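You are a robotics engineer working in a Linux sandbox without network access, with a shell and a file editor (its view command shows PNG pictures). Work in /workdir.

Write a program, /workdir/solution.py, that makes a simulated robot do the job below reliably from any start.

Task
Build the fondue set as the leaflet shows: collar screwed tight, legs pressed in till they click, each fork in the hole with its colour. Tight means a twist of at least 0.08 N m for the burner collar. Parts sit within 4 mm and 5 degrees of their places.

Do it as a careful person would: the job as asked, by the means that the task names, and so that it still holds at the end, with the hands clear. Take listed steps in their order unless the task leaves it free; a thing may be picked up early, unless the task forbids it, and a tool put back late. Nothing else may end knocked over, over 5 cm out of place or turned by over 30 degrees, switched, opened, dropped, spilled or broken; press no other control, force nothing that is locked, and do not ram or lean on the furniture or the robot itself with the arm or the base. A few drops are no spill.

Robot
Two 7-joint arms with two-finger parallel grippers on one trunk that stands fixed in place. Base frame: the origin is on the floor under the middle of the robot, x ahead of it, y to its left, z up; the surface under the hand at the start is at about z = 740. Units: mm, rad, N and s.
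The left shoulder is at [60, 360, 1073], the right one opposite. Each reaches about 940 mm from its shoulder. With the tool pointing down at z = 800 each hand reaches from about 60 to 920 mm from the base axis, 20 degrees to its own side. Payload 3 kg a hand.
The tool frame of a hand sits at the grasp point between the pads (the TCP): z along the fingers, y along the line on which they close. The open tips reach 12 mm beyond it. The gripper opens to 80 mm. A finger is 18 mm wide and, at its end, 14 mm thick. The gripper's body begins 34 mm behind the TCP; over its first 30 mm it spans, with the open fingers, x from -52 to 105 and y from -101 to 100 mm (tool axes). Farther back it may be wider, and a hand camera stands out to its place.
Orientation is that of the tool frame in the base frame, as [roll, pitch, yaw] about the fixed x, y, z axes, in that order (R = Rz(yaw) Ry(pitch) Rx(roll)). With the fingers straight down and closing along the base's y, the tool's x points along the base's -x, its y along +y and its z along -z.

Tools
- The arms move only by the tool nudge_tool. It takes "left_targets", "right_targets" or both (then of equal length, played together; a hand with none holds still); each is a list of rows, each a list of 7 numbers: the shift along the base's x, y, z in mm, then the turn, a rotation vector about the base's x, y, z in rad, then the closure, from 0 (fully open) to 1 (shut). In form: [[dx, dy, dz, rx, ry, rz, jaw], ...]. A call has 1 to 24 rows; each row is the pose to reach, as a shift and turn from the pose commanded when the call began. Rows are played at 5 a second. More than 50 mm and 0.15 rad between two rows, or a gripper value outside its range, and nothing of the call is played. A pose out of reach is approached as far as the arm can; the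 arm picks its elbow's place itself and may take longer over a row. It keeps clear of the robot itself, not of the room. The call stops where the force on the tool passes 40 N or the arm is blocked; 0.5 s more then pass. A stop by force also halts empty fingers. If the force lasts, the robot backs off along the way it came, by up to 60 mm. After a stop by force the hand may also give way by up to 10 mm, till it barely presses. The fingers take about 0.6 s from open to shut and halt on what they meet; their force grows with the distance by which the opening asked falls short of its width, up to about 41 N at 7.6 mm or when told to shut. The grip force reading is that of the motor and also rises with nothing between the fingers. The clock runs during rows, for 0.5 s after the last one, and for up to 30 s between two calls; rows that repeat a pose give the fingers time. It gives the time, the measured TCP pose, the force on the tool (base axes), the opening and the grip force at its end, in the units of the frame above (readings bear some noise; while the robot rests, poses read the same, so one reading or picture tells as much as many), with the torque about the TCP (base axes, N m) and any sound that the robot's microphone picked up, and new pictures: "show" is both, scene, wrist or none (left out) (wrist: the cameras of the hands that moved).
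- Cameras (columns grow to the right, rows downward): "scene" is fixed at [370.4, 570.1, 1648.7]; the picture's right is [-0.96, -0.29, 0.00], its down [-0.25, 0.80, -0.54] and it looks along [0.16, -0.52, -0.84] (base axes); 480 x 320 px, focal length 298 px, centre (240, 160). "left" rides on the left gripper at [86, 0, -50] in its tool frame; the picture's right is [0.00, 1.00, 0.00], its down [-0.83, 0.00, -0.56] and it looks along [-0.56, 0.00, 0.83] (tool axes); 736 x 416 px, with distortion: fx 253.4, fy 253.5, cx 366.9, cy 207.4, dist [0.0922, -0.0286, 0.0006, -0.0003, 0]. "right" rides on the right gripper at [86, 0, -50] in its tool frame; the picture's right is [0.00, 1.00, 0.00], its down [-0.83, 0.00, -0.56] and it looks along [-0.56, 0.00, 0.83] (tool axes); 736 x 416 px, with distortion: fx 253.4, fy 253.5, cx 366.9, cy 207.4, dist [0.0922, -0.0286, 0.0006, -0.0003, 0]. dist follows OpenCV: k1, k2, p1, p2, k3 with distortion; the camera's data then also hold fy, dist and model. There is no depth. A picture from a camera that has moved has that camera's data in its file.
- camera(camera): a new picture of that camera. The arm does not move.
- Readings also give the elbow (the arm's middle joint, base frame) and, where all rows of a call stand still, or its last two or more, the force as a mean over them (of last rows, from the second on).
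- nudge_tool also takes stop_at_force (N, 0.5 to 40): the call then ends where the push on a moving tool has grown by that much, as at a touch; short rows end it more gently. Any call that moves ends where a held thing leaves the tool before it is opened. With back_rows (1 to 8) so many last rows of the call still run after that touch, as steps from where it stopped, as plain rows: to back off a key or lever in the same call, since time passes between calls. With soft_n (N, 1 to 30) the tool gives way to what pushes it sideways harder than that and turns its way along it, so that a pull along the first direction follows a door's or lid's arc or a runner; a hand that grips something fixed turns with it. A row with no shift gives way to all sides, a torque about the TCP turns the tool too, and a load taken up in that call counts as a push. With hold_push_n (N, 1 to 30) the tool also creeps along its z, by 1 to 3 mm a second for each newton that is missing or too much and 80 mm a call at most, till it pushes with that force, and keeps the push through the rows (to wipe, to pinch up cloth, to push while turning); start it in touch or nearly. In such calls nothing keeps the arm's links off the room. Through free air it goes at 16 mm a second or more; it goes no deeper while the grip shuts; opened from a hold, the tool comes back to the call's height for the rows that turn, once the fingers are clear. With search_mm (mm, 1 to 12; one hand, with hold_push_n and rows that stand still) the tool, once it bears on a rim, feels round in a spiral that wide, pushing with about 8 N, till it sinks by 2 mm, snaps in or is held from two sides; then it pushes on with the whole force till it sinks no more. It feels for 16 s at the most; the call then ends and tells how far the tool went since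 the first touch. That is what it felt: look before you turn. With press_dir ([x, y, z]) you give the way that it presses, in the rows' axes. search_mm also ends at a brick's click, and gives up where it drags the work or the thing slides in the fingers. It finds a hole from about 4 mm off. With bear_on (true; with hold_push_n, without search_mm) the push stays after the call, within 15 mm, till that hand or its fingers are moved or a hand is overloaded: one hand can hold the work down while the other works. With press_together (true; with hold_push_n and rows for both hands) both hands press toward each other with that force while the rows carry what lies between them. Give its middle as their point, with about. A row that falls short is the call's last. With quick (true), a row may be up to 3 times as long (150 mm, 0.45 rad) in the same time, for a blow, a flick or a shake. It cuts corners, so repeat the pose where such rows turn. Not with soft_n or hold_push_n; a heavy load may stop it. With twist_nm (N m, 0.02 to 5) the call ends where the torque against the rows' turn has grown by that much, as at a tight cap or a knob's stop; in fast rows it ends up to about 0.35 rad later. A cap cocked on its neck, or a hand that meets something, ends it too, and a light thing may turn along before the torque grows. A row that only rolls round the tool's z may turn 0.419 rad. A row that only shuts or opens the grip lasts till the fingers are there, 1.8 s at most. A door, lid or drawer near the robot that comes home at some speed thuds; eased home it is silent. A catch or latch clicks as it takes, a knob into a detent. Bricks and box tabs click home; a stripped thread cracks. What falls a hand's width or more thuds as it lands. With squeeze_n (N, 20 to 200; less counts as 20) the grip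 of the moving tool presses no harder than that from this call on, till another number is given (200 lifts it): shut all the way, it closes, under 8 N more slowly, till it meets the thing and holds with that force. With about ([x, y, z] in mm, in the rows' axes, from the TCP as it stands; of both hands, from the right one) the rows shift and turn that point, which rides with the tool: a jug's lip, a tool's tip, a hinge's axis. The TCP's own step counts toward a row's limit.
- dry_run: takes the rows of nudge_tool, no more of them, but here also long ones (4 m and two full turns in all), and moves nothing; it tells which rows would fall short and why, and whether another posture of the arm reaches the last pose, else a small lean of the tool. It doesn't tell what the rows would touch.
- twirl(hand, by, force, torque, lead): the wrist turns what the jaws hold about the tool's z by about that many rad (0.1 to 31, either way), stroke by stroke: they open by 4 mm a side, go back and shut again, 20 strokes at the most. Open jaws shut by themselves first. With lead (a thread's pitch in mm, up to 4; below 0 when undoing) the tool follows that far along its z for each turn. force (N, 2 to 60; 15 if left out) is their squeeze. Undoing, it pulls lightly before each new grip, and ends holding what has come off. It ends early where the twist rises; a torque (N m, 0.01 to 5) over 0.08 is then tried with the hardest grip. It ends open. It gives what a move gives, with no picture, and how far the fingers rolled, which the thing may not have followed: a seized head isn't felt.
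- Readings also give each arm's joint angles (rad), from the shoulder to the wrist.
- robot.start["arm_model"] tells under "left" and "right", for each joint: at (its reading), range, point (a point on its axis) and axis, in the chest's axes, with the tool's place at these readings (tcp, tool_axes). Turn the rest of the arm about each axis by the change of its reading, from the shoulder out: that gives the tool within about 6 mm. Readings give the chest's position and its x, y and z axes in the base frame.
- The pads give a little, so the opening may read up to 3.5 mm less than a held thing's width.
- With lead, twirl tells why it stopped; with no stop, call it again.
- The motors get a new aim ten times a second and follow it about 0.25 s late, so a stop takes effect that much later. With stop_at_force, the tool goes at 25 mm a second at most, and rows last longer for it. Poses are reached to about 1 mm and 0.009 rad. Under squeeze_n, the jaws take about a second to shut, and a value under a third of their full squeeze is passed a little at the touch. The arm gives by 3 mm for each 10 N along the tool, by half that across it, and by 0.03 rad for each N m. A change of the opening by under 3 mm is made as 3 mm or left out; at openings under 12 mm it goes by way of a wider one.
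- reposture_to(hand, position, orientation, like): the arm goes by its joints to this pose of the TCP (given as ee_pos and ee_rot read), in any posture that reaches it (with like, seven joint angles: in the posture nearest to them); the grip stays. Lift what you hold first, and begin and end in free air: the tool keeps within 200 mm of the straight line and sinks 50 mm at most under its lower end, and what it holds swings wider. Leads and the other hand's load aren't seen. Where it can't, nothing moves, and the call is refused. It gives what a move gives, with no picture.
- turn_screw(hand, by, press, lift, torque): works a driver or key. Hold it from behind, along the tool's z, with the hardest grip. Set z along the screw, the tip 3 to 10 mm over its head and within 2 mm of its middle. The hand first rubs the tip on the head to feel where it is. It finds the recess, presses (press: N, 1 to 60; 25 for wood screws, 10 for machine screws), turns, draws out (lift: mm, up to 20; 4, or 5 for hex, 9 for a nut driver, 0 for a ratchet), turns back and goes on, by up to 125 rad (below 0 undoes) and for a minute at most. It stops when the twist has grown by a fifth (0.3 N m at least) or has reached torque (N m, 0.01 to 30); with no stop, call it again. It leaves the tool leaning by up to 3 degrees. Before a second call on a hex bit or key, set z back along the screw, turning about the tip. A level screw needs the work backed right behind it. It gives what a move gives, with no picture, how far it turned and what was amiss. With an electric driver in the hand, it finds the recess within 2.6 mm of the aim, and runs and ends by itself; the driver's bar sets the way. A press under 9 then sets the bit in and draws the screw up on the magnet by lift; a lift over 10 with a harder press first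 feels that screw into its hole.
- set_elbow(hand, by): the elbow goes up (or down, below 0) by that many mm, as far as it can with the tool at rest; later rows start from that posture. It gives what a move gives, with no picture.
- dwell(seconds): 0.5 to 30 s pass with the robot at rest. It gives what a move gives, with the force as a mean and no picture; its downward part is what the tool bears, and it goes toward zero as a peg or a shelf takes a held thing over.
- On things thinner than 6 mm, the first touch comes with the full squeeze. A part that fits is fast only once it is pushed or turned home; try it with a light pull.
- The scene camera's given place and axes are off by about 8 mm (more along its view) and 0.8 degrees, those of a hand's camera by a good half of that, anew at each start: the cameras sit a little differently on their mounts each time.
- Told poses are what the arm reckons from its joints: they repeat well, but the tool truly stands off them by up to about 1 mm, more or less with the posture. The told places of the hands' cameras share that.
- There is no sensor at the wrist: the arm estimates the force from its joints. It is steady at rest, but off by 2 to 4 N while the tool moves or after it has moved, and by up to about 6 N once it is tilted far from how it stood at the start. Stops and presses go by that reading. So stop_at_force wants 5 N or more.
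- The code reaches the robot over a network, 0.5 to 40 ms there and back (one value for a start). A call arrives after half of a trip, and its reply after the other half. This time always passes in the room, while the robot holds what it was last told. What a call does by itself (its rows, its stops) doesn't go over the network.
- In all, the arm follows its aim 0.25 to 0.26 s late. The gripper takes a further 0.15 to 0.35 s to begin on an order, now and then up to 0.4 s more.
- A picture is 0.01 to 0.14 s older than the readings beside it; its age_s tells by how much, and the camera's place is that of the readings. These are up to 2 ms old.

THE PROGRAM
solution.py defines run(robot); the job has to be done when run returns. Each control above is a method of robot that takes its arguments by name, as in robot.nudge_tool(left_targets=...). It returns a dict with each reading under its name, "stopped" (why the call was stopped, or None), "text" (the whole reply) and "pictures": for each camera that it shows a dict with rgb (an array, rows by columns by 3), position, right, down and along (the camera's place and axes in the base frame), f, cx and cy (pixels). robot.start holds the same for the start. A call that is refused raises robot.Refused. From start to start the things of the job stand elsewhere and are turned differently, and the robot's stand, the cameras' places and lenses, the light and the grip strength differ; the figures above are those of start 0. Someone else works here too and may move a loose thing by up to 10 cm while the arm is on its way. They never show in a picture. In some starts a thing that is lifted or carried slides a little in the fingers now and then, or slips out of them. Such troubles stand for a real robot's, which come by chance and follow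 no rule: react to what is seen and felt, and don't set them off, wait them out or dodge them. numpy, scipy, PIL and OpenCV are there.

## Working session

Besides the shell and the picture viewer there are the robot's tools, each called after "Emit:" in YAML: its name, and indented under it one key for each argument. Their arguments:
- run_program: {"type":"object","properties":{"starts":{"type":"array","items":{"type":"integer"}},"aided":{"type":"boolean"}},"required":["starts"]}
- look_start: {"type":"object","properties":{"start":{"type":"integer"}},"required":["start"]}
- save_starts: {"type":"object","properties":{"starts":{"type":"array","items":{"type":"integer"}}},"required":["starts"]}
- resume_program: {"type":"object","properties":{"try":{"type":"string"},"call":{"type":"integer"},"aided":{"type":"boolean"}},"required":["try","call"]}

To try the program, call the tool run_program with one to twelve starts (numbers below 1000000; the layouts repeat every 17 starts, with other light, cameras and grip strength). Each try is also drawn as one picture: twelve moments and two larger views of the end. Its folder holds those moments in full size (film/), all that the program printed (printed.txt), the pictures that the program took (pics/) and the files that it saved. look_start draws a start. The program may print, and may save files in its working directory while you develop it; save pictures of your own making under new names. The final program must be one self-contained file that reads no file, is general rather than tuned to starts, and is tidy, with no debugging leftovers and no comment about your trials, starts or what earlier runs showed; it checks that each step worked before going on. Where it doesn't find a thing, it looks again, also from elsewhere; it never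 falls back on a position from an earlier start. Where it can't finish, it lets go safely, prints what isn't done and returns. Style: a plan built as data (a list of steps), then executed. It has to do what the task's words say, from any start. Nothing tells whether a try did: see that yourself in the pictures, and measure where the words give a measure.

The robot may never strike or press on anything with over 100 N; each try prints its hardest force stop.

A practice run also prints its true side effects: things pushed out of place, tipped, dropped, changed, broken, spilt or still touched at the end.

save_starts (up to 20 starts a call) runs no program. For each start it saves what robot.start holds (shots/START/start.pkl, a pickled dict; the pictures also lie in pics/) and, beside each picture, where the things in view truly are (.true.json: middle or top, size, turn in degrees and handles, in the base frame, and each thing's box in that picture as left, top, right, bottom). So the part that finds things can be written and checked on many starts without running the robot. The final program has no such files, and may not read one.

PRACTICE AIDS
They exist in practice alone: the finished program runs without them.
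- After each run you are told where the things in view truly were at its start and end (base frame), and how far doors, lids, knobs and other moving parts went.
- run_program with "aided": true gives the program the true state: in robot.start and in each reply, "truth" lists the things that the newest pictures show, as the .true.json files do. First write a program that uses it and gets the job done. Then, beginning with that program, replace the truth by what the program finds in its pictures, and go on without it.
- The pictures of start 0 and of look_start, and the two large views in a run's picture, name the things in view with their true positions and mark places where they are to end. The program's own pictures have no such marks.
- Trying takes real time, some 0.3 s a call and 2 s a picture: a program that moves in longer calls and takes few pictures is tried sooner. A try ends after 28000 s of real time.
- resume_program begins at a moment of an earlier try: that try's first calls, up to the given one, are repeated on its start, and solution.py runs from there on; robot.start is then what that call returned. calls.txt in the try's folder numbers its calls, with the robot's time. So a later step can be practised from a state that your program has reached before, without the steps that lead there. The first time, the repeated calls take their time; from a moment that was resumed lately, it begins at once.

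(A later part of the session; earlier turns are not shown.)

```bash
cd /workdir; cat src/55_fallen.py src/60_skills.py
```

```text
# ------------------------------------------------------------------------------------- fallen things

def height_map(scene, thing, corner, shape, gap):
    """How high the things reach on which this one may land, on a grid; it may get under the ring, unless it is the pot."""
    points = np.concatenate([other.cloud for other in scene.others(thing, *scene.built(RING, POT) * (thing.kind is not POT))])
    cells = np.rint((points[:, :2] - corner) / gap).astype(int)
    inside = ((cells >= 0) & (cells < shape)).all(1)
    heights = np.full(shape, scene.level, np.float32)
    np.maximum.at(heights, tuple(cells[inside].T), points[inside, 2])
    return cv2.morphologyEx(heights, cv2.MORPH_CLOSE, np.ones((3, 3), np.uint8))


def attitudes(kind, step, steepest):
    """Poses of a part with its centre at the origin, about a step apart, that do not stand that centre too high."""
    quarter = int(np.pi / 2 / step) + 1
    pitches = np.arange(-2 * quarter * kind.folds, 2 * quarter + 1) * np.pi / 2 / quarter
    pitched = turn(Y, pitches[np.abs(pitches) < steepest]) @ shift(*-kind.skin.mean(0))
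    heights = -apply(pitched, kind.skin)[..., 2].min(-1)
    for pose in pitched[heights < heights.min() + 35]:
        count = int(4 * quarter * (kind.folds or np.sin(lean(pose)))) + 1
        yield from turn(Z, np.arange(count) * 2 * np.pi / count) @ pose


def landings(scene, thing, kind, low, high, gap):
    """Stacks of poses in which a thing could have come to rest within a rectangle: borne on all sides of its centre."""
    border, size = int(1.5 * kind.radius / gap) + 2, ((high - low) / gap).astype(int) + 1
    heights = height_map(scene, thing, low - border * gap, size + 2 * border, gap)
    for attitude in attitudes(kind, gap / kind.radius, 4 if thing.kind in (*TUMBLED, *RODS) else 0.6):
        skin = apply(attitude, kind.skin).astype(np.float32)
        skin = skin[np.argsort(skin[:, 2])]
        under = skin[np.unique(np.floor(skin[:, :2] / max(gap, kind.radius / 8)) @ (1, 1000), return_index=True)[1]]
        sectors = np.where(length(under[:, :2]) < 0.15 * kind.radius, 8, np.arctan2(under[:, 1], under[:, 0]) // (np.pi / 4) % 8).astype(int)
        bearing = np.zeros((9, *size), np.float32)
        for (i, j), z, sector in zip(np.rint(under[:, :2] / gap).astype(int) + border, under[:, 2], sectors):
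            np.maximum(bearing[sector], heights[i:i + size[0], j:j + size[1]] - z, out=bearing[sector])
        top = bearing.max(0)
        borne = bearing > top - 0.55 * gap
        steady = borne[8] | np.all([borne[np.arange(k, k + 4) % 8].any(0) for k in range(8)], 0)
        yield (shift(*(low + gap * np.argwhere(steady)).T, top[steady]) @ attitude).astype(np.float32)


def evidence(views, edges, poses):
    """How much speaks for each pose: edges that are borne out count for it, the others against."""
    return sum((support - 0.25) * share for support, share in (view.edge_support(edges, poses) for view in views)) / len(views)


def sift(views, kind, poses, count):
    """The likeliest of many poses, judged by ever more of the edges."""
    for (colour, points), view in product(kind.swatches, views):
        poses = poses[view.colour_at(colour, apply(poses, points[:2])).mean(-1) > 0.45 * (kind is not RAIL)]
    merits, order = np.zeros(len(poses)), np.random.default_rng(0).permutation(len(kind.edges))
    for view, rows in zip(views * 3, np.split(order, np.cumsum([6, 6, 12, 24, 48]))):
        if len(poses) > count and len(rows):
            merits = merits + len(rows) * evidence([view], kind.edges[rows], poses)
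            best = np.argsort(-merits)[:max(count, len(poses) // 3)]
            poses, merits = poses[best], merits[best]
    return poses[:count]


def search_fallen(scene, thing, views, point, reach):
    """The evidence for the best pose of a thing that may lie in any way near a point, or in one of its places, and that pose."""
    kind = core = FALLEN.get(thing.kind, thing.kind)
    low, high = np.maximum(point[:2] - reach, scene.low), np.minimum(point[:2] + reach, scene.high)
    if thing.kind not in (RAIL, *RODS):
        width = kind.skin[:, 1].max() + 1
        core = Kind(kind.name, kind.skin[length(kind.skin[:, :2]) < width], [kind.edges[length(kind.edges[:, :2]) < width]], folds=0)
    gap = 3 + core.radius / 100
    scene.expose(views, thing)
    for view in views:
        if thing.kind is LEG:
            view.silhouette("soot")
        for other in scene.others(thing):
            if other.kind.outlines and (thing.kind is not LEG or "black" in dict(other.kind.swatches)):
                view.blank_out(other.kind.edges, other.pose)
    poses = thing.places + [pose for _, pose in search(views, thing.kind, raised(kind.rest, scene.level), low, high, 2) if thing.kind not in RODS]
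    if thing is not scene.board:
        landed = np.concatenate([sift(views, core, stack, 10) for stack in landings(scene, thing, core, low, high, gap)])
        spins = turn(Z, np.arange(0, 2 * np.pi, gap / kind.radius) if kind.folds else [0])
        if thing.kind in TUMBLED:
            spins = np.r_[spins, shift(z=2 * core.middle[2]) @ turn(X, np.pi) @ spins]
        for pose in landed[best_apart(core, landed, evidence(views, core.edges, landed), 14)]:
            poses.append(pose @ spins[np.argmax(evidence(views, kind.edges, pose @ spins))])
    known, found = cKDTree(np.concatenate([other.cloud for other in scene.others(thing, scene.board)])), [(0, None)]
    for pose in poses:
        guess = Guess(kind, pose, np.repeat((gap, gap / kind.radius), 3) * 0.7)
        home_in(views, guess, 3, 250)
        adjust(views, [guess], (2, 1.2))
        if np.mean(known.query(apply(guess.best, kind.skin))[0] < 3) < 0.3:
            tint = np.mean([[view.colour_at(colour, apply(guess.best, points)).mean() for colour, points in kind.swatches] for view in views])
            found.append((evidence(views, kind.edges, guess.best) * tint * (1.3 if lean(guess.best) < 0.1 else 1), guess.best))
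    return max(found, key=lambda each: each[0])


def settled(scene, kind, pose):
    """A measured pose, made exact where it is nearly that of a part that stands or lies on the table."""
    clearance = apply(pose, kind.skin)[:, 2].min() - scene.level
    if abs(clearance) < 5 and lean(pose) < 0.06:
        return shift(*spot(pose)[:2], scene.level) @ turn(Z, heading(pose)) @ kind.rest
    return raised(pose, -clearance) if clearance < 3 else pose


def find_again(scene, thing):
    """Searches around the place where a thing was, then all over the table; what turns up gets a second look."""
    def view_of(point, distances):
        with suppress(Refusal):
            views.append(look_at(scene, nearest_arm(scene, point), point, views[-1:], distances, 1.2))

    last = np.r_[thing.centre[:2], max(thing.centre[2], scene.level + 20)]
    grid = [np.r_[x, y, scene.level + 20] for x in scene.low[0] + np.array([130, 390]) for y in np.arange(scene.low[1] + 130, scene.high[1], 260)]
    views = []
    for point in [last, last, *sorted(grid, key=lambda each: length(each - last))]:
        del views[0 if point is not last else 2:]
        for _ in range(2):
            view_of(point, (290, 340, 400))
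        weight, pose = search_fallen(scene, thing, views, point, 160) if len(views) > 1 else (0, None)
        if weight > 0.06:
            middle = apply(pose, [thing.kind.middle])[0]
            view_of(middle, (200, 260, 330))
            weight, pose = search_fallen(scene, thing, views, middle, 30)
        if weight > 0.1:
            thing.pose, thing.lost = settled(scene, thing.kind, pose), False
            return scene.place_board(scene.board.pose)
    raise Missing(f"the {thing.kind.name} cannot be found")


# -------------------------------------------------------------------------------------------- skills

def track(scene, thing, views, mm=4.0, least=PRESENT):
    """Refits a thing near where it was, if the views bear that out; returns the guess."""
    kind = TUMBLED[thing.kind] if thing.toppled else thing.kind
    guess = scene.fit(views, Guess(kind, thing.pose, (mm, mm, 0.7, 0.005, 0.005, mm / kind.radius)), thing)
    if not guess.refuted(least):
        thing.pose = guess.best
        scene.place_board(scene.board.pose)
    return guess


def refresh(scene, view, *known):
    """Refits the loose things near the camera, which may have been nudged."""
    for thing in scene.others(*known):
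        if thing.seat is None and thing.kind.outlines and length(thing.centre - spot(view.camera)) < 260:
            track(scene, thing, [view], 1.5, SURE)


def slid_pose(arm, views, widest):
    """The likeliest pose of the held thing if it has slid down in the fingers, or swung by up to the widest angle."""
    drop, swing = (grid.ravel() for grid in np.meshgrid(np.arange(-6, 36, 1.5), np.arange(-widest, widest, 0.02)))
    poses = arm.pose @ shift(*np.outer(unit(-arm.pose[2, :3] * (1, 0, 1)), drop)) @ turn(Y, swing) @ inverse(arm.grip)
    return poses[np.argmax(likeness(views, arm.held.kind, poses, close=True) * fairness(views, arm.held, poses))]


def fairness(views, thing, poses):
    """Makes poses count for less where less of the thing would show than where it is thought to be."""
    shown, usual = (sum(view.edge_support(thing.kind.edges, each)[1] for view in views) for each in (poses, thing.pose))
    return np.minimum(1, shown / (usual + 1e-6))


def gauge_grip(scene, arm, views):
    """Measures how the held thing lies in the fingers; returns the guess that fits. The first view is the hand's own."""
    thing, tool, alone, is_fork = arm.held, arm.pose, len(views) == 1, arm.held.kind in FORKS.values()
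    if thing.kind is LEG and arm.opening < 8 and spot(arm.grip)[2] < 100:
        arm.finds_held_at(thing.pose @ shift(z=spot(arm.grip)[2] - 110))        # it hangs by its peg now
    if is_fork:
        views = views[1:]       # its own hand's camera sees it end on
        slack = (1.5, 0.7, 1.5, 0.03, 0.025, 0.03) if len(views) > 1 else (1.5, 0.4, 1.5, 0.004, 0.025, 0.004)
    else:
        slack = (2, 0.7, 2, 0.05, 0.04, 0.07) if arm.opening < 8 else (1.5, 0.5, 1.5, 0.012, 0.025, 0.012)
    kept = Guess(thing.kind, thing.pose, np.multiply(slack, (0.3, 1, 0.3, 0.7, 0.3, 0.7) if alone and arm.opening > 8 else 1), frame=tool)
    if alone and thing.kind.awkward:
        return kept
    guess, merit = kept, (scene.fit(views, kept, thing).merit or 0) * fairness(views, thing, kept.best)
    if len(views) > is_fork:
        moved = scene.fit(views, Guess(thing.kind, slid_pose(arm, views, 0.4 if alone else 1.2), slack, frame=tool), thing)
        if (moved.merit or 0) * fairness(views, thing, moved.best) > max(merit + 0.1, PRESENT + 0.05):
            guess, merit = moved, moved.merit
    if merit > LIKELY:
        arm.finds_held_at(guess.best)
    else:
        kept.change[:] = 0
    return guess


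def widest_opening(scene, thing, hold):
    """The opening of the fingers for the way down to a thing, as wide as its neighbours allow."""
    room, openings = Room(scene, hold.arm, scene.others(thing), False), np.linspace(hold.grip.opening, hold.grip.width + LEAST_SPARE, 5)
    tools = raised(hold.pose @ hold.grip.pose, np.array([3, 12, 35]))
    gaps = np.array([room.distances(apply(tools, hand_skin(opening)), 3.5).min() for opening in openings])
    return openings[np.argmax(gaps > gaps[-1] - 0.1)]


def check_ends(view, leg):
    """Makes sure that a lying leg has its foot where it is thought to be: the peg there is the thicker one."""
    near, far = sorted((leg.pose, leg.pose @ shift(z=105) @ turn(X, np.pi)), key=lambda pose: length(spot(pose) - spot(view.camera)))
    _, pixels, normals, seen = view.trace(post(3.35, 2, 8, gap=0.7), near)
    excess = np.median(view.find_edges(pixels, 1.4 * normals, np.zeros(len(pixels)), 2.5)[0].reshape(2, -1), 1).mean()
    if seen.all() and leg.pose is not (near if excess > 0 else far):
        leg.pose = near if excess > 0 else far
        raise Trouble("it lies the other way round")


def take_hold(scene, thing, hold):
    """Comes down on a thing, looking at it all the way, and grips it."""
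    arm, grip, opening = hold.arm, hold.grip, widest_opening(scene, thing, hold)
    if any(each.held for each in scene.arms):
        raise Trouble("a hand is not free")
    park(scene, scene.partner(arm))
    thing.pose = planned = hold.pose
    thing.tried.append((arm, grip))
    thing.places.append(planned)
    arm.set_opening(opening)
    travel(scene, arm, raised(planned @ grip.pose, STANDOFF), hold.posture)
    above, least, views = thing.cloud[:, 2].max() - spot(planned @ grip.pose)[2] + 24, PRESENT - 0.07 * thing.doubts, []
    for height in (above, 0, 0):
        views = views[-1:] + [scene.look(arm)]
        seen = track(scene, thing, views[-1:], least=least)
        gone = (seen.merit or 0) < least if height else seen.refuted(min(least, ABSENT))
        if gone or length(thing.centre - apply(planned, [thing.kind.middle])[0]) > 10:
            thing.lost, thing.doubts = True, thing.doubts + 1
            raise Trouble("it is not where it was")
        track(scene, thing, views, 1.5)
        goal = raised(thing.pose @ grip.pose, height)
        if height:
            refresh(scene, views[-1], thing)
            arm.move(goal)
        elif length(spot(goal) - spot(arm.pose)) > 1.5:
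            over = raised(goal, spot(arm.pose)[2] - spot(goal)[2])
            if length(spot(over) - spot(arm.pose)) > 1.5:
                arm.move(over, 5)
            if arm.feel(goal):
                thing.lost = True
                raise Trouble("the fingers met something")
    if thing.kind is LEG and lean(thing.pose) > 0.6:
        check_ends(views[-1], thing)
    arm.set_opening(0, squeeze_n=20 if thing.kind is CUP else 200)
    if not max(grip.width - 5, 1.5) < arm.opening < grip.width + 4:
        arm.set_opening(opening)
        thing.lost = True
        raise Trouble("the fingers missed it")
    taken = inverse(thing.pose) @ arm.pose
    taken = taken @ shift(y=spot(inverse(taken) @ grip.pose)[1])
    arm.grip = swung(taken, np.cross(taken[:3, 1], unit(grip.pose[:3, 1] * (1, 1, 0))), spot(taken))
    arm.held, arm.sounds = thing, ""


def pick(scene, thing, hold):
    take_hold(scene, thing, hold)
    hold.arm.move(raised(hold.arm.pose, 35), 12)
    view = scene.look(hold.arm)
    gauge_grip(scene, hold.arm, [view])
    refresh(scene, view, thing)


def hold_at(scene, arm, goal):
    """How the arm can put the held thing at a goal as it lies in the fingers, or None."""
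    room = Room(scene, arm, scene.others(arm.held), mind_partner=False)
    return cheapest(Stance(room, arm.held.kind, goal, [Grip(arm.grip, arm.opening - 2, arm.opening, 0)]))


def bring_over(scene, arm, goal, height):
    """Carries the held thing to a height above its goal; returns the goal, turned as suits the arm."""
    hold = hold_at(scene, arm, goal)
    if not hold:
        raise Trouble("it cannot be put there as it lies in the fingers")
    arm.held.places.append(hold.pose)
    travel(scene, arm, raised(hold.pose @ arm.grip, height), hold.posture)
    return hold.pose


def let_go(arm):
    """Opens the fingers a little and lifts them clear."""
    thing, arm.held = arm.held, None
    if arm.jaw == 1:
        arm.set_opening(arm.opening + (24 if thing.kind in FORKS.values() else 12))
    arm.move(raised(arm.pose, thing.cloud[:, 2].max() - spot(arm.pose)[2] + 60), 15)


def set_down(scene, arm, goal):
    """Puts the held thing on the table."""
    goal = bring_over(scene, arm, goal, 25)
    gauge_grip(scene, arm, [scene.look(arm)])
    arm.move(raised(goal @ arm.grip, 8))
    arm.feel(raised(goal @ arm.grip, -4), 6, 2)
    arm.held.pose, arm.held.tried = goal, []
    let_go(arm)


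def put_aside(scene, arm):
    """Frees the hand: puts what it holds on the nearest clear part of the table that it can reach."""
    thing = arm.held
    goals = (goal for pitch in (None, np.pi / 2)[:1 + (thing.kind in TUMBLED)]
             for goal in some_of(free_spots(scene, thing, thing.centre, pitch), 100) if hold_at(scene, arm, goal))
    for _, goal in zip(range(3), goals):
        with suppress(Trouble):
            set_down(scene, arm, goal)
        if not arm.held:
            return


def regain(scene, keep_hold):
    """After a mishap: lifts the hands, frees them unless they are to keep hold, and finds what has been lost."""
    for arm in scene.arms:
        if Room(scene, arm, scene.others(arm.held)).gaps(arm.pose[None], arm.joints[None], moving_skin(arm), 20)[0] < 20:
            for goal in raised(arm.pose, np.array([100, 60, 30])):
                with suppress(Trouble):
                    travel(scene, arm, goal, arm.track(goal[None], arm.joints[None])[0][0])
                    break
    for arm in scene.arms:
        if arm.held and not keep_hold:
            put_aside(scene, arm)
    for thing in scene.things:
        if thing.lost:
            find_again(scene, thing)


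def persist(scene, action, *arguments, attempts=8):
    """Does an action, with fresh attempts after mishaps."""
    for attempt in range(attempts):
        try:
            if attempt or any(thing.lost for thing in scene.things) or any(arm.held for arm in scene.arms):
                regain(scene, keep_hold=attempt % 2 == 1)
            return action(scene, *arguments)
        except Trouble as trouble:
            print(f"mishap: {trouble}")
            if attempt == attempts - 1 or isinstance(trouble, Missing):
                raise
```

```bash
cd /workdir; cat src/70_job.py
```

```text
# ------------------------------------------------------------------------------------------ assembly

@dataclass(eq=False)
class Fitting:
    """Where a part belongs and how it gets there."""
    kind: Kind
    seat: np.ndarray                # the part's place in the board's frame
    entry: float                    # how far above that it is clear of what takes it
    base: tuple = (BOARD,)          # the parts on which it is lined up
    stops: tuple = (-4, 3)          # between which heights above its seat it comes to rest if it has gone in
    fasten: callable = None
    leans: bool = False             # its hole leaves it so much play that it does not stay upright

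    def goal(self, scene):
        return scene.board.pose @ self.seat

    def occupant(self, scene):
        return next((thing for thing in scene.built(self.kind) if length(spot(thing.seat) - spot(self.seat)) < 1), None)

    def miss(self, scene, pose):
        """How far a pose is from the seat: sideways, in height and in angle."""
        off, folds = inverse(self.goal(scene)) @ pose, self.kind.folds
        yaw = np.angle(np.exp(1j * folds * heading(off))) / folds if folds and not self.fasten else 0
        return length(spot(off)[:2]), spot(off)[2], np.hypot(lean(off), yaw)

    def accepts(self, scene, pose):
        sideways, height, angle = self.miss(scene, pose)
        return sideways < 3 + 2 * self.leans and abs(height) < 3 + 2 * self.leans and angle < 0.06 + 0.09 * self.leans


def gauge_base(scene, fitting, views):
    """A guess about the board's pose, as told by the parts on which the fitting builds."""
    board, parts = scene.board, scene.built(*fitting.base)
    edges = [np.c_[apply(part.seat, part.kind.edges[:, :3]), rotate(part.seat, part.kind.edges[:, 3:6]),
                   rotate(part.seat, part.kind.edges[:, 6:9]), part.kind.edges[:, 9:]] for part in parts]
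    base = Kind("base", np.concatenate([apply(part.seat, part.kind.skin) for part in parts]), edges,
                [(colour, apply(part.seat, points)) for part in parts for colour, points in part.kind.swatches])
    track(scene, board, views[:1], 2)
    guess = scene.fit(views, Guess(base, board.pose, (1.5, 1.5, 0.7, 0.003, 0.003, 0.01)), *parts)
    if guess.refuted(LIKELY):
        guess.change[:] = 0
        if len(views) > 2 and track(scene, board, views, least=LIKELY).refuted(LIKELY - 0.1 * board.doubts):
            board.lost, board.doubts = True, board.doubts + 1
            raise Trouble("the board is not where it was")
    return guess


def line_up(scene, arm, fitting, seat, helpings):
    """Brings the held thing just over its seat by eye; returns the seat's pose.

    The other hand lends so many views, and more where the thing or its base is hard to make out.
    """
    thing, helper, goal, views = arm.held, scene.partner(arm), scene.board.pose @ seat, []
    for _ in range(5):
        views = [scene.look(arm)] + [scene.look(helper) for _ in views[1:2]]
        with suppress(Refusal):
            while len(views) <= helpings:
                views.append(look_at(scene, helper, spot(raised(goal, fitting.entry + 12)), views[-1:]))
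        for view in views[1:]:
            view.slack = 3 * view.slack
        held, base = gauge_grip(scene, arm, views), gauge_base(scene, fitting, views)
        if held.refuted(LIKELY + 0.08 * (len(views) == 2)) or base.refuted(LIKELY):
            if helpings < 2:
                helpings += 1
                continue
        elif len(views) > 1:
            adjust(views, [held, base], (1.8, 1.3, 1.0))
            arm.finds_held_at(held.best)
        goal = base.best @ seat
        off = inverse(raised(goal, fitting.entry + 7)) @ thing.pose
        if length(spot(off) * (1, 1, 0.5)) < 2.5 and lean(off) < 0.03:
            break
        arm.move(raised(goal @ arm.grip, fitting.entry + 7), 10)
    return goal


TAPS = np.r_[[np.zeros(3)], hoop(1.0, 0, 5), hoop(1.9, 0, 8)][:, :2]       # where the way in is felt for


def insert(scene, arm, fitting):
    """Lines the held thing up over its seat and lowers it by feel; returns the seat, turned as the thing is."""
    thing, (lowest, highest) = arm.held, fitting.stops
    seat = inverse(scene.board.pose) @ bring_over(scene, arm, fitting.goal(scene), fitting.entry + 45)
    for attempt in range(3):
        goal = line_up(scene, arm, fitting, seat, min(thing.kind.awkward + attempt, 2))
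        for x, y in TAPS if attempt else TAPS[:6]:
            arm.move(shift(x, y, fitting.entry + 4) @ goal @ arm.grip, 5)
            arm.feel(shift(x, y, -12) @ goal @ arm.grip, 7, 2.5)
            height = spot(thing.pose)[2] - spot(goal)[2]
            if lowest < height < highest:
                park(scene, scene.partner(arm))
                return seat
            arm.move(raised(arm.pose, max(fitting.entry + 4 - height, 4)), 8)
            if height <= lowest:
                break
    raise Trouble("it does not go in")


def screw_tight(arm):
    """Screws the collar down till the twist stops it twice running."""
    collar, arm.held, stops = arm.held, None, 0
    try:
        for _ in range(5):
            reply = arm.call("twirl", hand=arm.name, by=22, force=20, torque=0.15, lead=3)
            stops = stops + 1 if "twist at the wrist rose" in reply["text"] else 0
            if stops == 2:
                return
        raise Trouble("it does not get tight")
    finally:
        arm.held, arm.jaw = collar, 1 - arm.opening / FULL_OPENING


def press_home(arm):
    """Presses a leg down till it clicks; without a click, a light pull tells whether it is fast."""
    def clicked():
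        return "snap" in arm.sounds or "click" in arm.sounds

    arm.stay(8, hold_push_n=30, press_dir=[0, 0, -1])
    if not clicked():
        arm.feel(raised(arm.pose, -26), 38, 2)
    arm.ease_off()
    if not clicked():
        start = arm.pose
        fast = arm.feel(raised(start, 7), 6, 1)
        arm.feel(start, 6, 2)
        if not fast:
            raise Trouble("it does not click")


def lean_over(scene, arm):
    """Leans a fork toward the side on which its tines leave it the least play, so that it does not topple."""
    aside = arm.pose[:3, 1] * np.sign(arm.pose[:3, 1] @ scene.board.pose[:3, 1])
    arm.move(swung(arm.pose, 0.04 * np.cross(Z, aside), spot(arm.held.pose)), 3)


def confirm(scene, fitting, thing, views):
    """Checks by eye that a thing sits in its place; where the views leave doubt, it adds some from other sides."""
    for extra in range(4):
        if len(views) > fitting.leans:
            track(scene, scene.board, views, 2)
            if fitting.leans:
                guess = Guess(thing.kind, thing.pose, (1, 1, 1.5, 0.06, 0.06, 0.01), frame=raised(thing.pose, fitting.entry / 2))
            else:
                guess = Guess(thing.kind, thing.pose, (2, 2, 2, 0.03, 0.03, 0.16 if fitting.fasten else 0.05))
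            present = (scene.fit(views, guess, thing).merit or 0) > PRESENT - 0.03 * extra
            if present and fitting.accepts(scene, guess.best):
                return scene.set_seat(thing, thing.seat @ turn(Z, guess.change[5]))
        if extra < 3:
            views = views[-2:] + [look_at(scene, nearest_arm(scene, thing.centre), thing.centre, views[-1:] * extra, (200, 260, 330))]
    scene.set_seat(thing, None)
    thing.pose, thing.lost = guess.best, not present
    raise Trouble("it does not sit right")


def fetch(scene, thing, goal):
    """Takes a thing up with a grip that suits its goal, by way of the table if need be; returns the arm."""
    for arm in scene.arms:
        if arm.held is thing:
            return arm
    for _ in range(6):
        hold = None
        with suppress(Trouble):
            hold, stop = (None, None) if thing.toppled else plan_carry(scene, thing, goal)
        fallen = hold is None
        if fallen:
            hold, stop = plan_rescue(scene, thing)
        pick(scene, thing, hold)
        if stop is None:
            return hold.arm
        set_down(scene, hold.arm, stop)
        if fallen:
            find_again(scene, thing)
    raise Trouble("no grip suits its place")


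def grip_in_place(scene, thing):
    """Grips a thing where it stands; returns the arm."""
    hold = best_of(map(cheapest, stances(scene, thing, thing.pose)))
    if not hold:
        raise Trouble("no hand can take it")
    take_hold(scene, thing, hold)
    return hold.arm


def put_in(scene, fitting, thing):
    """Builds one thing in and checks it. What stands in its place already is at most gripped anew, to be fastened."""
    sideways, height, angle = fitting.miss(scene, thing.pose)
    if thing.seat is not None or not fitting.fasten and fitting.accepts(scene, thing.pose):
        scene.set_seat(thing, fitting.seat)
        return confirm(scene, fitting, thing, [])
    if fitting.fasten and sideways < 3 and height < fitting.stops[1] and angle < 0.08:
        arm, seat = grip_in_place(scene, thing), fitting.seat
    else:
        arm = fetch(scene, thing, fitting.goal(scene))
        seat = insert(scene, arm, fitting)
    try:
        if fitting.fasten:
            if min(length(spot(grip.pose) - spot(arm.grip)) for grip in GRIPS[thing.kind] if not grip.cost) > 8:
                raise Trouble("it needs a better grip")
            fitting.fasten(arm)
        if fitting.leans:
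            lean_over(scene, arm)
        scene.set_seat(thing, seat)
    finally:
        if arm.held:
            let_go(arm)
    confirm(scene, fitting, thing, [scene.look(arm)])


def nearest(things, kind, goal):
    return min((thing for thing in things if thing.kind is kind and thing.seat is None), key=lambda thing: length(thing.centre - spot(goal)))


def build_in(scene, fittings):
    """Builds in the parts of one step; one that fails is tried again after the others."""
    for last_turn in (len(fittings) == 1, True):
        for fitting in fittings:
            if not fitting.occupant(scene):
                with suppress(*[Trouble] * (not last_turn)):
                    persist(scene, put_in, fitting, nearest(scene.things, fitting.kind, fitting.goal(scene)))


def move_closer(scene, thing, goal, built):
    """Moves a thing to where it can still be fetched once the built things stand."""
    hold, stop = plan_carry(scene, thing, goal, built)
    if stop is not None:
        pick(scene, thing, hold)
        set_down(scene, hold.arm, stop)


def bring_near(scene, fittings):
    """Moves those parts of the coming steps to the front that the stand and the pot would bar the way to."""
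    later = list(scene.things)
    for fitting in fittings:
        goal = fitting.goal(scene)
        thing = nearest(later, fitting.kind, goal)
        later.remove(thing)
        if fitting.kind in (BOWL, RAIL):
            with suppress(Trouble):
                persist(scene, move_closer, thing, goal, later, attempts=4)
        later.append(Thing(fitting.kind, goal, fitting.seat))


def look_over(sights, scene, fittings):
    """Checks once more, looking at some points over the board, parts that only lie in their places; puts right what has come out."""
    views = []
    for point in apply(scene.board.pose, sights):
        for _ in range(2):
            with suppress(Trouble):
                views.append(look_at(scene, nearest_arm(scene, point), point, views[-1:], (260, 330, 400)))
    for fitting in fittings:
        with suppress(Trouble):
            confirm(scene, fitting, fitting.occupant(scene), views)
    build_in(scene, fittings)


# ---------------------------------------------------------------------------------------------- plan

@dataclass
class Step:
    title: str
    action: callable
    fittings: list = ()


LID = [Fitting(SNUFFER, shift(z=28.5), 7, (COLLAR,))]
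LEGS = [Fitting(LEG, shift(x, y, -10), 10, stops=(-4, 5.5), fasten=press_home) for x, y in SOCKETS]
POT_RING = [Fitting(RING, shift(z=85), 12, (LEG,))]
CHEESE_POT = [Fitting(POT, shift(z=94) @ turn(Z, np.radians(-20)), 10, (RING,), (-9, 6))]
BOWLS = [Fitting(BOWL, shift(x, -135, -RECESS_DEPTH), 12) for x in (0, 66, -66)]
FORK_RAIL = [Fitting(RAIL, shift(y=145), 16)]
FORK_SET = [Fitting(FORKS[colour], shift(x, 145, 0), 45, (RAIL,), (-5, 5), leans=True) for colour, x in reversed(RAIL_HOLES.items())]

PLAN = [
    Step("find the parts", lambda scene, _: survey(scene)),
    Step("set the burner bowl into the board", build_in, [Fitting(BURNER, shift(z=-RECESS_DEPTH), 12)]),
    Step("put the fuel cup into the burner bowl", build_in, [Fitting(CUP, shift(z=-8), 22, (BURNER,))]),
    Step("screw the collar tight", build_in, [Fitting(COLLAR, shift(z=9.5), 16, (BURNER, CUP), (3, 9), screw_tight)]),
    Step("put the snuffer on", build_in, LID),
    Step("bring far parts within reach", bring_near, LEGS + POT_RING + CHEESE_POT + BOWLS + FORK_RAIL),
    Step("press the legs in", build_in, LEGS),
    Step("see that the snuffer still sits", partial(look_over, [(0, 0, 40)]), LID),
    Step("lay the ring on the legs", build_in, POT_RING),
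    Step("set the pot on the ring", build_in, CHEESE_POT),
    Step("set the pickle bowls into the board", build_in, BOWLS),
    Step("set the fork rail on its pins", build_in, FORK_RAIL),
    Step("stand each fork in the hole of its colour", build_in, FORK_SET),
    Step("look the set over", partial(look_over, [(0, 145, 90), (0, -100, 40)]), CHEESE_POT + BOWLS + FORK_RAIL + FORK_SET),
]


def withdraw(scene):
    """Leaves the hands empty and clear of the work; what cannot be put aside is lowered till it bears on something."""
    for arm in scene.arms:
        with suppress(Trouble):
            if arm.held:
                put_aside(scene, arm)
            if arm.held:
                arm.feel(raised(arm.pose, scene.level - arm.held.cloud[:, 2].min() - 5), 6)
                let_go(arm)
    for arm in scene.arms:
        with suppress(Trouble):
            park(scene, arm)


def run(robot):
    scene = Scene(robot)
    for index, step in enumerate(PLAN):
        try:
            step.action(scene, step.fittings)
        except Trouble as trouble:
            print(f"Stopped, because {trouble}. Not done:", "; ".join(step.title for step in PLAN[index:]))
            break
    else:
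        print("The fondue set is built.")
    withdraw(scene)
```

```bash
cd /workdir; cat src/40_scene.py
```

```text
# --------------------------------------------------------------------------------------------- scene

@dataclass(eq=False)
class Thing:
    kind: Kind
    pose: np.ndarray
    seat: np.ndarray = None         # once it is built in: its pose in the board's frame
    lost: bool = False              # it has fallen or been moved, and pose is only where it last was
    doubts: int = 0                 # how often a close look has failed to make it out
    places: list = field(default_factory=list)      # the poses from which it was taken and for which it was meant
    tried: list = field(default_factory=list)       # the arms and grips that have gone for it

    @property
    def cloud(self):
        return apply(self.pose, self.kind.skin)

    @property
    def centre(self):
        return apply(self.pose, [self.kind.middle])[0]

    @property
    def toppled(self):
        return self.kind in TUMBLED and lean(self.pose) > 0.6


class Scene:
    """The robot, the table and what is known of the things on it."""

    def __init__(self, robot):
        readings = dict(robot.start)
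        self.robot = robot
        self.arms = [Arm(robot, name, readings) for name in ("left", "right")]
        self.level = TABLE_LEVEL
        self.floor = TABLE_LEVEL + 130      # the hands stay above this until the things are known
        self.low, self.high = np.array([300.0, -690.0]), np.array([900.0, 700.0])
        self.things, self.board = [], None

    def partner(self, arm):
        return self.arms[arm is self.arms[0]]

    def built(self, *kinds):
        names = [kind.name for kind in kinds]
        return [thing for thing in self.things if thing.seat is not None and (not kinds or thing.kind.name in names)]

    def loose(self, kind):
        return [thing for thing in self.things if thing.seat is None and thing.kind is kind]

    def others(self, *things):
        return [thing for thing in self.things if thing not in things]

    def place_board(self, pose):
        for thing in self.built():
            thing.pose = pose @ thing.seat

    def set_seat(self, thing, seat):
        """Notes that a thing is built in, or with None that it is not. The board's edges under built things do not show."""
        thing.seat, bare = seat, np.ones(len(BOARD.edges), bool)
        for part in self.built()[1:]:
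            bare &= cKDTree(apply(part.seat, part.kind.skin)).query(BOARD.edges[:, :3])[0] > 5
        self.board.kind = replace(BOARD, outlines=[BOARD.edges[bare]], hub=0)
        self.place_board(self.board.pose)

    def look(self, arm):
        picture = self.robot.camera(camera=arm.name)["pictures"][arm.name]
        skin = np.concatenate([each.skin() for each in self.arms])
        return View(picture, arm.pose, arm.mount, arm.name, skin[length(skin - spot(arm.pose @ arm.mount)) > 45])

    def expose(self, views, *things, allowance=10.0):
        """Prepares views for a look at these things: all the others may hide them."""
        clutter = np.concatenate([np.zeros((0, 3))] + [thing.cloud for thing in self.others(*things)])
        for view in views:
            view.hide_behind(clutter, allowance)

    def fit(self, views, guess, *things):
        """Improves and judges a guess about these things, if enough of them shows; returns the guess."""
        self.expose(views, *things)
        if max(view.edge_support(guess.kind.edges, guess.pose)[1] for view in views) >= 0.05:
            guess.veils = {view: view.veil for view in views}
            home_in(views, guess)
            with remounted(views, adjust(views, [guess])):
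                guess.merit = likeness(views, guess.kind, guess.best, close=True)
        return guess


class Room:
    """What one arm has to keep clear of."""

    def __init__(self, scene, arm, things, mind_partner=True):
        self.scene, self.arm = scene, arm
        self.trees = [(cKDTree(np.concatenate([thing.cloud for thing in things])), 0)] if things else []
        if mind_partner:
            self.trees.append((cKDTree(scene.partner(arm).skin()), 45))

    def distances(self, points, far):
        """From each point to the table, the walls beside and behind it and the things, but far at the most."""
        x, y, z = np.moveaxis(points, -1, 0)
        gaps = np.minimum(np.minimum(z - self.scene.floor, far), np.minimum(y - self.scene.low[1], self.scene.high[0] - x))
        for tree, berth in self.trees:
            near = ((points > tree.mins - far - berth) & (points < tree.maxes + far + berth)).all(-1)
            gaps[near] = np.minimum(gaps[near], tree.query(points[near], distance_upper_bound=far + berth)[0] - berth)
        return gaps

    def gaps(self, poses, joints, skin, far):
        """The least clearance of the hand's skin and of the arm at each pose."""
        points = apply(poses, skin)
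        hand = np.minimum(self.distances(points, far), points[..., 0] - TRUNK_FRONT).min(-1)
        links = self.distances(self.arm.links(joints), far + 80) - LINK_RADII - 9
        return np.minimum(hand, links.min(-1))


# -------------------------------------------------------------------------------------------- travel

def moving_skin(arm):
    skin = hand_skin(arm.opening)[::2]
    return np.r_[skin, apply(inverse(arm.grip), arm.held.kind.skin)] if arm.held else skin


def crossing(arm, start, start_joints, end, end_joints, pace, straight):
    """Rows that turn the tool as the joints would, on a straight line or else on the joints' own arc."""
    offset = spot(end) - spot(start)
    swing = max(np.abs(end_joints - start_joints).max(), length(turn_between(start, end)))
    shares = np.r_[0, paced(1.3 * length(offset), 1.2 * swing, pace)][:, None]
    joints = start_joints + shares * (end_joints - start_joints)
    poses = arm.chain(joints)[2]
    errors = [np.r_[spot(want) - spot(got), turn_between(got, want)] for want, got in ((start, poses[0]), (end, poses[-1]))]
    errors = (1 - shares) * errors[0] + shares * errors[1]
    places = spot(start) + shares * offset if straight else spot(poses) + errors[:, :3]
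    poses = turn(errors[:, 3:]) @ poses
    poses[:, :3, 3] = places
    return poses[1:], joints[1:]


def route(room, goal, posture):
    """The lowest way up, across and down to a goal that keeps its distance: poses, and a posture for each."""
    arm = room.arm
    start, skin = arm.pose, moving_skin(arm)
    margin, pace = (20, 28) if arm.held else (35, 44)
    ends, postures = np.array([start, goal]), np.array([arm.joints, posture])
    allowed = np.minimum(room.gaps(ends, postures, skin, 10), 10) - 2
    best, widest = None, 6
    heights = spot(ends)[:, 2]
    sags = (1, 0.5, 0) if arm.held and np.ptp(heights) > 60 else (0,)
    for rise, sag, (straight, pull) in product((0, 30, 65, 110, 170, 240), sags, ((True, 0), (False, 0), (False, 0.15))):
        vias = ends.copy()
        vias[:, :2, 3] += pull * (arm.shoulder[:2] + (420, 0) - spot(ends)[:, :2])
        vias[:, 2, 3] = heights.max() + rise + sag * (heights - heights.max())
        tops, leeway = arm.track(vias, postures)
        if leeway.min() < 0.02:
            continue
        up, down = glide(start, vias[0], pace), glide(vias[1], goal, pace)
        rising, sinking = np.linspace(postures[0], tops[0], len(up)), np.linspace(tops[1], posture, len(down))
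        across, joints = crossing(arm, vias[0], tops[0], vias[1], tops[1], pace, straight)
        joints, leeway = arm.track(across, joints)
        gap = room.gaps(across, joints, skin, margin).min() if leeway.min() >= 0.02 else 0
        if gap > widest and (np.array([room.gaps(*way, skin, 10).min() for way in ((up, rising), (down, sinking))]) >= allowed).all():
            best, widest = (np.r_[up, across, down], np.r_[rising, joints, sinking]), gap
            if gap >= margin - 1:
                break
    if best is None:
        raise Trouble(f"the {arm.name} arm finds no way")
    return best


def mend_posture(room, planned):
    """Brings the elbow back to where it was planned, if there is room for the swing that this gives the tool."""
    arm, skin = room.arm, moving_skin(room.arm)
    planned = arm.track(arm.pose[None], planned[None], 4)[0][0]
    if np.abs(arm.joints - planned).max() > 0.25:
        points = apply(arm.chain(np.linspace(arm.joints, planned, 7))[2], skin)
        if length(points - points[0]).max() < room.gaps(arm.pose[None], arm.joints[None], skin, 45)[0] - 8:
            arm.take_posture(planned)
    return np.abs(arm.joints - planned).max() < 0.5


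def travel(scene, arm, goal, posture=None):
    """Takes the hand, with what it holds, to a pose in free air. Where the arm strays from the plan, it plans anew."""
    if posture is None:
        posture = arm.solve(goal[None])[0][0]
    room = Room(scene, arm, scene.others(arm.held))
    for _ in range(4):
        poses, postures = route(room, goal, posture)
        swing = np.cumsum(np.abs(np.diff(postures, axis=0)).max(1))
        *stretches, last = np.array_split(np.arange(len(poses)), np.searchsorted(swing, np.arange(0.6, swing[-1] - 0.15, 0.6)) + 1)
        if all(arm.reaches(poses[rows], 12, 0.1) and mend_posture(room, postures[rows[-1]]) for rows in stretches if len(rows)):
            if arm.reaches(np.r_[poses[last], [goal]], 12, 0.1):
                break
    if length(spot(goal) - spot(arm.pose)) > 20:
        raise Trouble(f"the {arm.name} arm fell short")
    mend_posture(room, posture)
    if not arm.is_at(goal, 2.5, 0.025):
        arm.move(goal, 10)


def park(scene, arm):
    home = shift(370, max(620 * arm.side, scene.low[1] + 190), scene.level + 360) @ DOWN
    if length(spot(arm.pose) - spot(home)) > 20:
        travel(scene, arm, home)


def from_eye(arm, eyes, azimuths, tilts):
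    """Tool poses that put the camera at the eyes; at tilt 0 the fingers point down, below 0 the camera looks up more."""
    return shift(*np.moveaxis(np.asarray(eyes, float), -1, 0)) @ turn(Z, azimuths) @ turn(Y, tilts) @ DOWN @ shift(*-spot(arm.mount))


def look_at(scene, arm, point, earlier=(), distances=(150, 210, 280, 360), elevation=0.6):
    """A view of a point from as near as the arm can get, if possible at right angles to the earlier views."""
    azimuth, slope, distance = (grid.ravel() for grid in np.meshgrid(np.arange(24) * np.pi / 12, (0.4, 0.6, 0.85, 1.15), distances))
    sights = np.c_[np.cos(slope) * np.cos(azimuth), np.cos(slope) * np.sin(azimuth), -np.sin(slope)]
    eyes = point - distance[:, None] * sights
    room, skin = Room(scene, arm, scene.others(arm.held)), moving_skin(arm) if arm.held else hand_skin(FULL_OPENING)
    rays = point - np.linspace(45, distance, 50).T[..., None] * sights[:, None]
    costs = distance / 200 + np.abs(slope - elevation) + 5.0 * (room.distances(rays, 9).min(-1) < 9)
    for view in earlier:
        costs += 2.5 * (unit(sights[:, :2]) @ unit((point - spot(view.camera))[:2])) ** 2
    index, swing, tilt = (grid.ravel() for grid in np.meshgrid(np.arange(len(eyes)), (0, 0.6, -0.6), (0.2, 0, -0.35, -0.7)))
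    tools = from_eye(arm, eyes[index], azimuth[index] + swing, tilt)
    x, y, depth = (sights[index, None] @ (tools @ arm.mount)[:, :3, :3])[:, 0].T
    costs = costs[index] + 0.4 * np.abs(swing) + 0.3 * np.abs(tilt) + 0.5 * np.abs(y / depth)
    framed = (np.abs(x) < 0.9 * depth) & (y > -0.5 * depth) & (y < 0.25 * depth) & (length(spot(tools) - arm.shoulder) < 950)
    order = np.flatnonzero(framed)[np.argsort(costs[framed])]
    for some in np.array_split(order, len(order) // 60 + 1):
        joints, leeway = arm.solve(tools[some])
        for tool, posture in zip(tools[some][leeway > 0.2], joints[leeway > 0.2]):
            if room.gaps(tool[None], posture[None], skin, 25)[0] >= 25:
                with suppress(Trouble):
                    travel(scene, arm, tool, posture)
                    if arm.jaw > 0.1 and not arm.held:
                        arm.set_opening(FULL_OPENING)       # gets the fingers out of the picture's middle
                    return scene.look(arm)
    raise Refusal(f"the {arm.name} camera cannot get a view")


# -------------------------------------------------------------------------------------------- survey

ABSENT = 0.2        # a part with less likeness than this is not there
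LIKELY = 0.3        # the least likeness that is worth a closer look
PRESENT = 0.42      # the least likeness, in close views, of a part that is where it should be
SURE = 0.5          # the likeness at which a part that is searched for needs no second look
INVENTORY = [(POT, 1), (RING, 1), (RAIL, 1), (BOWL, 3), (LEAFLET, 1), (FULL_BLOCK, 1), *((kind, 1) for kind in FORKS.values()),
             (CUP, 1), (BURNER, 1), (COLLAR, 1), (SNUFFER, 1)]


def nearest_arm(scene, point):
    arm = min(scene.arms, key=lambda each: length(point - each.shoulder))
    park(scene, scene.partner(arm))
    return arm


def sweep_table(scene, aside=0):
    """Views of the whole table."""
    views = []
    for arm, (inner, outer) in zip(scene.arms, ((90, 400), (-200, -540))):
        park(scene, scene.partner(arm))
        for x, y, tilt in ((430, inner, 0.25), (590, inner, 0.03), (590, outer, 0.03), (430, outer, 0.25)):
            eye = x + abs(aside) / 2, max(y + aside, scene.low[1] + 150), scene.level + 315
            travel(scene, arm, from_eye(arm, eye, 0, tilt))
            views.append(scene.look(arm))
    scene.expose(views)
    return views


def calibrate_cameras(scene, rough, far):
    """Looks at the board from all sides with both cameras; tells whether the views agree on it."""
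    views = []
    for arm in scene.arms[::-1]:
        park(scene, scene.partner(arm))
        target = spot(rough) + (-20, 40 * arm.side, 0)
        azimuth = np.arctan2(*(target - arm.shoulder)[1::-1])
        for swing, tilt, distance in ((0, -0.35, 280), (-1.2, 0, 250), (0, 0.3, 250), (1.2, 0, 250)):
            tool = from_eye(arm, target, azimuth + swing * arm.side, tilt)
            tool = shift(*-distance * (tool @ arm.mount)[:3, 2]) @ tool
            tool = raised(tool, max(0, scene.floor + 35 - spot(tool)[2]))
            if arm.solve(tool[None])[1][0] > 0.1:
                travel(scene, arm, tool)
                views.append(scene.look(arm))
    scene.expose(views)
    merit, pose, mounts = calibrate(views, far, [rough, rough @ turn(Z, np.pi)])
    if merit > 0.45:
        for arm in scene.arms:
            arm.mount = mounts[arm.name]
        scene.board = Thing(BOARD, pose, np.eye(4))
        scene.things.append(scene.board)
        scene.level = spot(pose)[2] - BOARD_TOP
    return scene.board is not None


def find(scene, views, kind, count):
    """The poses of count parts of a kind; where the views leave doubt, it takes closer ones and adds them."""
    rest, low, high = raised(kind.rest, scene.level), scene.low + (5, 30), scene.high - 30
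    for attempt in range(3):
        scene.expose(views)
        found = search(views, kind, rest, low, high, count + 1)
        merits = [merit for merit, _ in found] + [0] * (count + 1)
        if merits[count - 1] > max(SURE - 0.06 * attempt, merits[count] * (1.1 - 0.05 * attempt)):
            return [pose for _, pose in found[:count]]
        for merit, pose in found[count - 1:] if merits[count - 1] > LIKELY else ():
            if merit > merits[count - 1] - 0.1:
                point = apply(pose, [kind.middle])[0]
                views.append(look_at(scene, nearest_arm(scene, point), point, views[-1:] * attempt, (250, 320, 400), 1.0))
        if merits[count - 1] <= LIKELY:
            views += sweep_table(scene, (70, -70, 35)[attempt])
    raise Trouble(f"the {kind.name} cannot be found")


def survey(scene):
    """Calibrates the cameras and finds everything on the table."""
    for aside in (0, 70, -70):
        views = sweep_table(scene, aside)
        low, high = table_outline(views, scene.level)
        if any(calibrate_cameras(scene, pose, views) for _, pose in search(views, BOARD, raised(BOARD.rest, scene.level), low, high, 2)):
            break
    else:
        raise Trouble("the board cannot be found")
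    for view in views:
        view.mount = next(arm.mount for arm in scene.arms if arm.name == view.hand)
    scene.low, scene.high = table_outline(views, scene.level)
    for kind, count in INVENTORY:
        for pose in find(scene, views, kind, count):
            if kind is FULL_BLOCK:
                scene.things += [Thing(LEG_BLOCK, pose)] + [Thing(LEG, pose @ hole) for hole in BLOCK_HOLES]
            else:
                scene.things.append(Thing(kind, pose))
    racks = np.array([scene.loose(kind)[0].pose for kind in FORKS.values()]) @ inverse(FORK_IN_RACK)
    scene.things.append(Thing(FORK_RACK, shift(*np.median(spot(racks), 0)) @ turn(Z, np.median(heading(racks)))))
    scene.floor = scene.level
```

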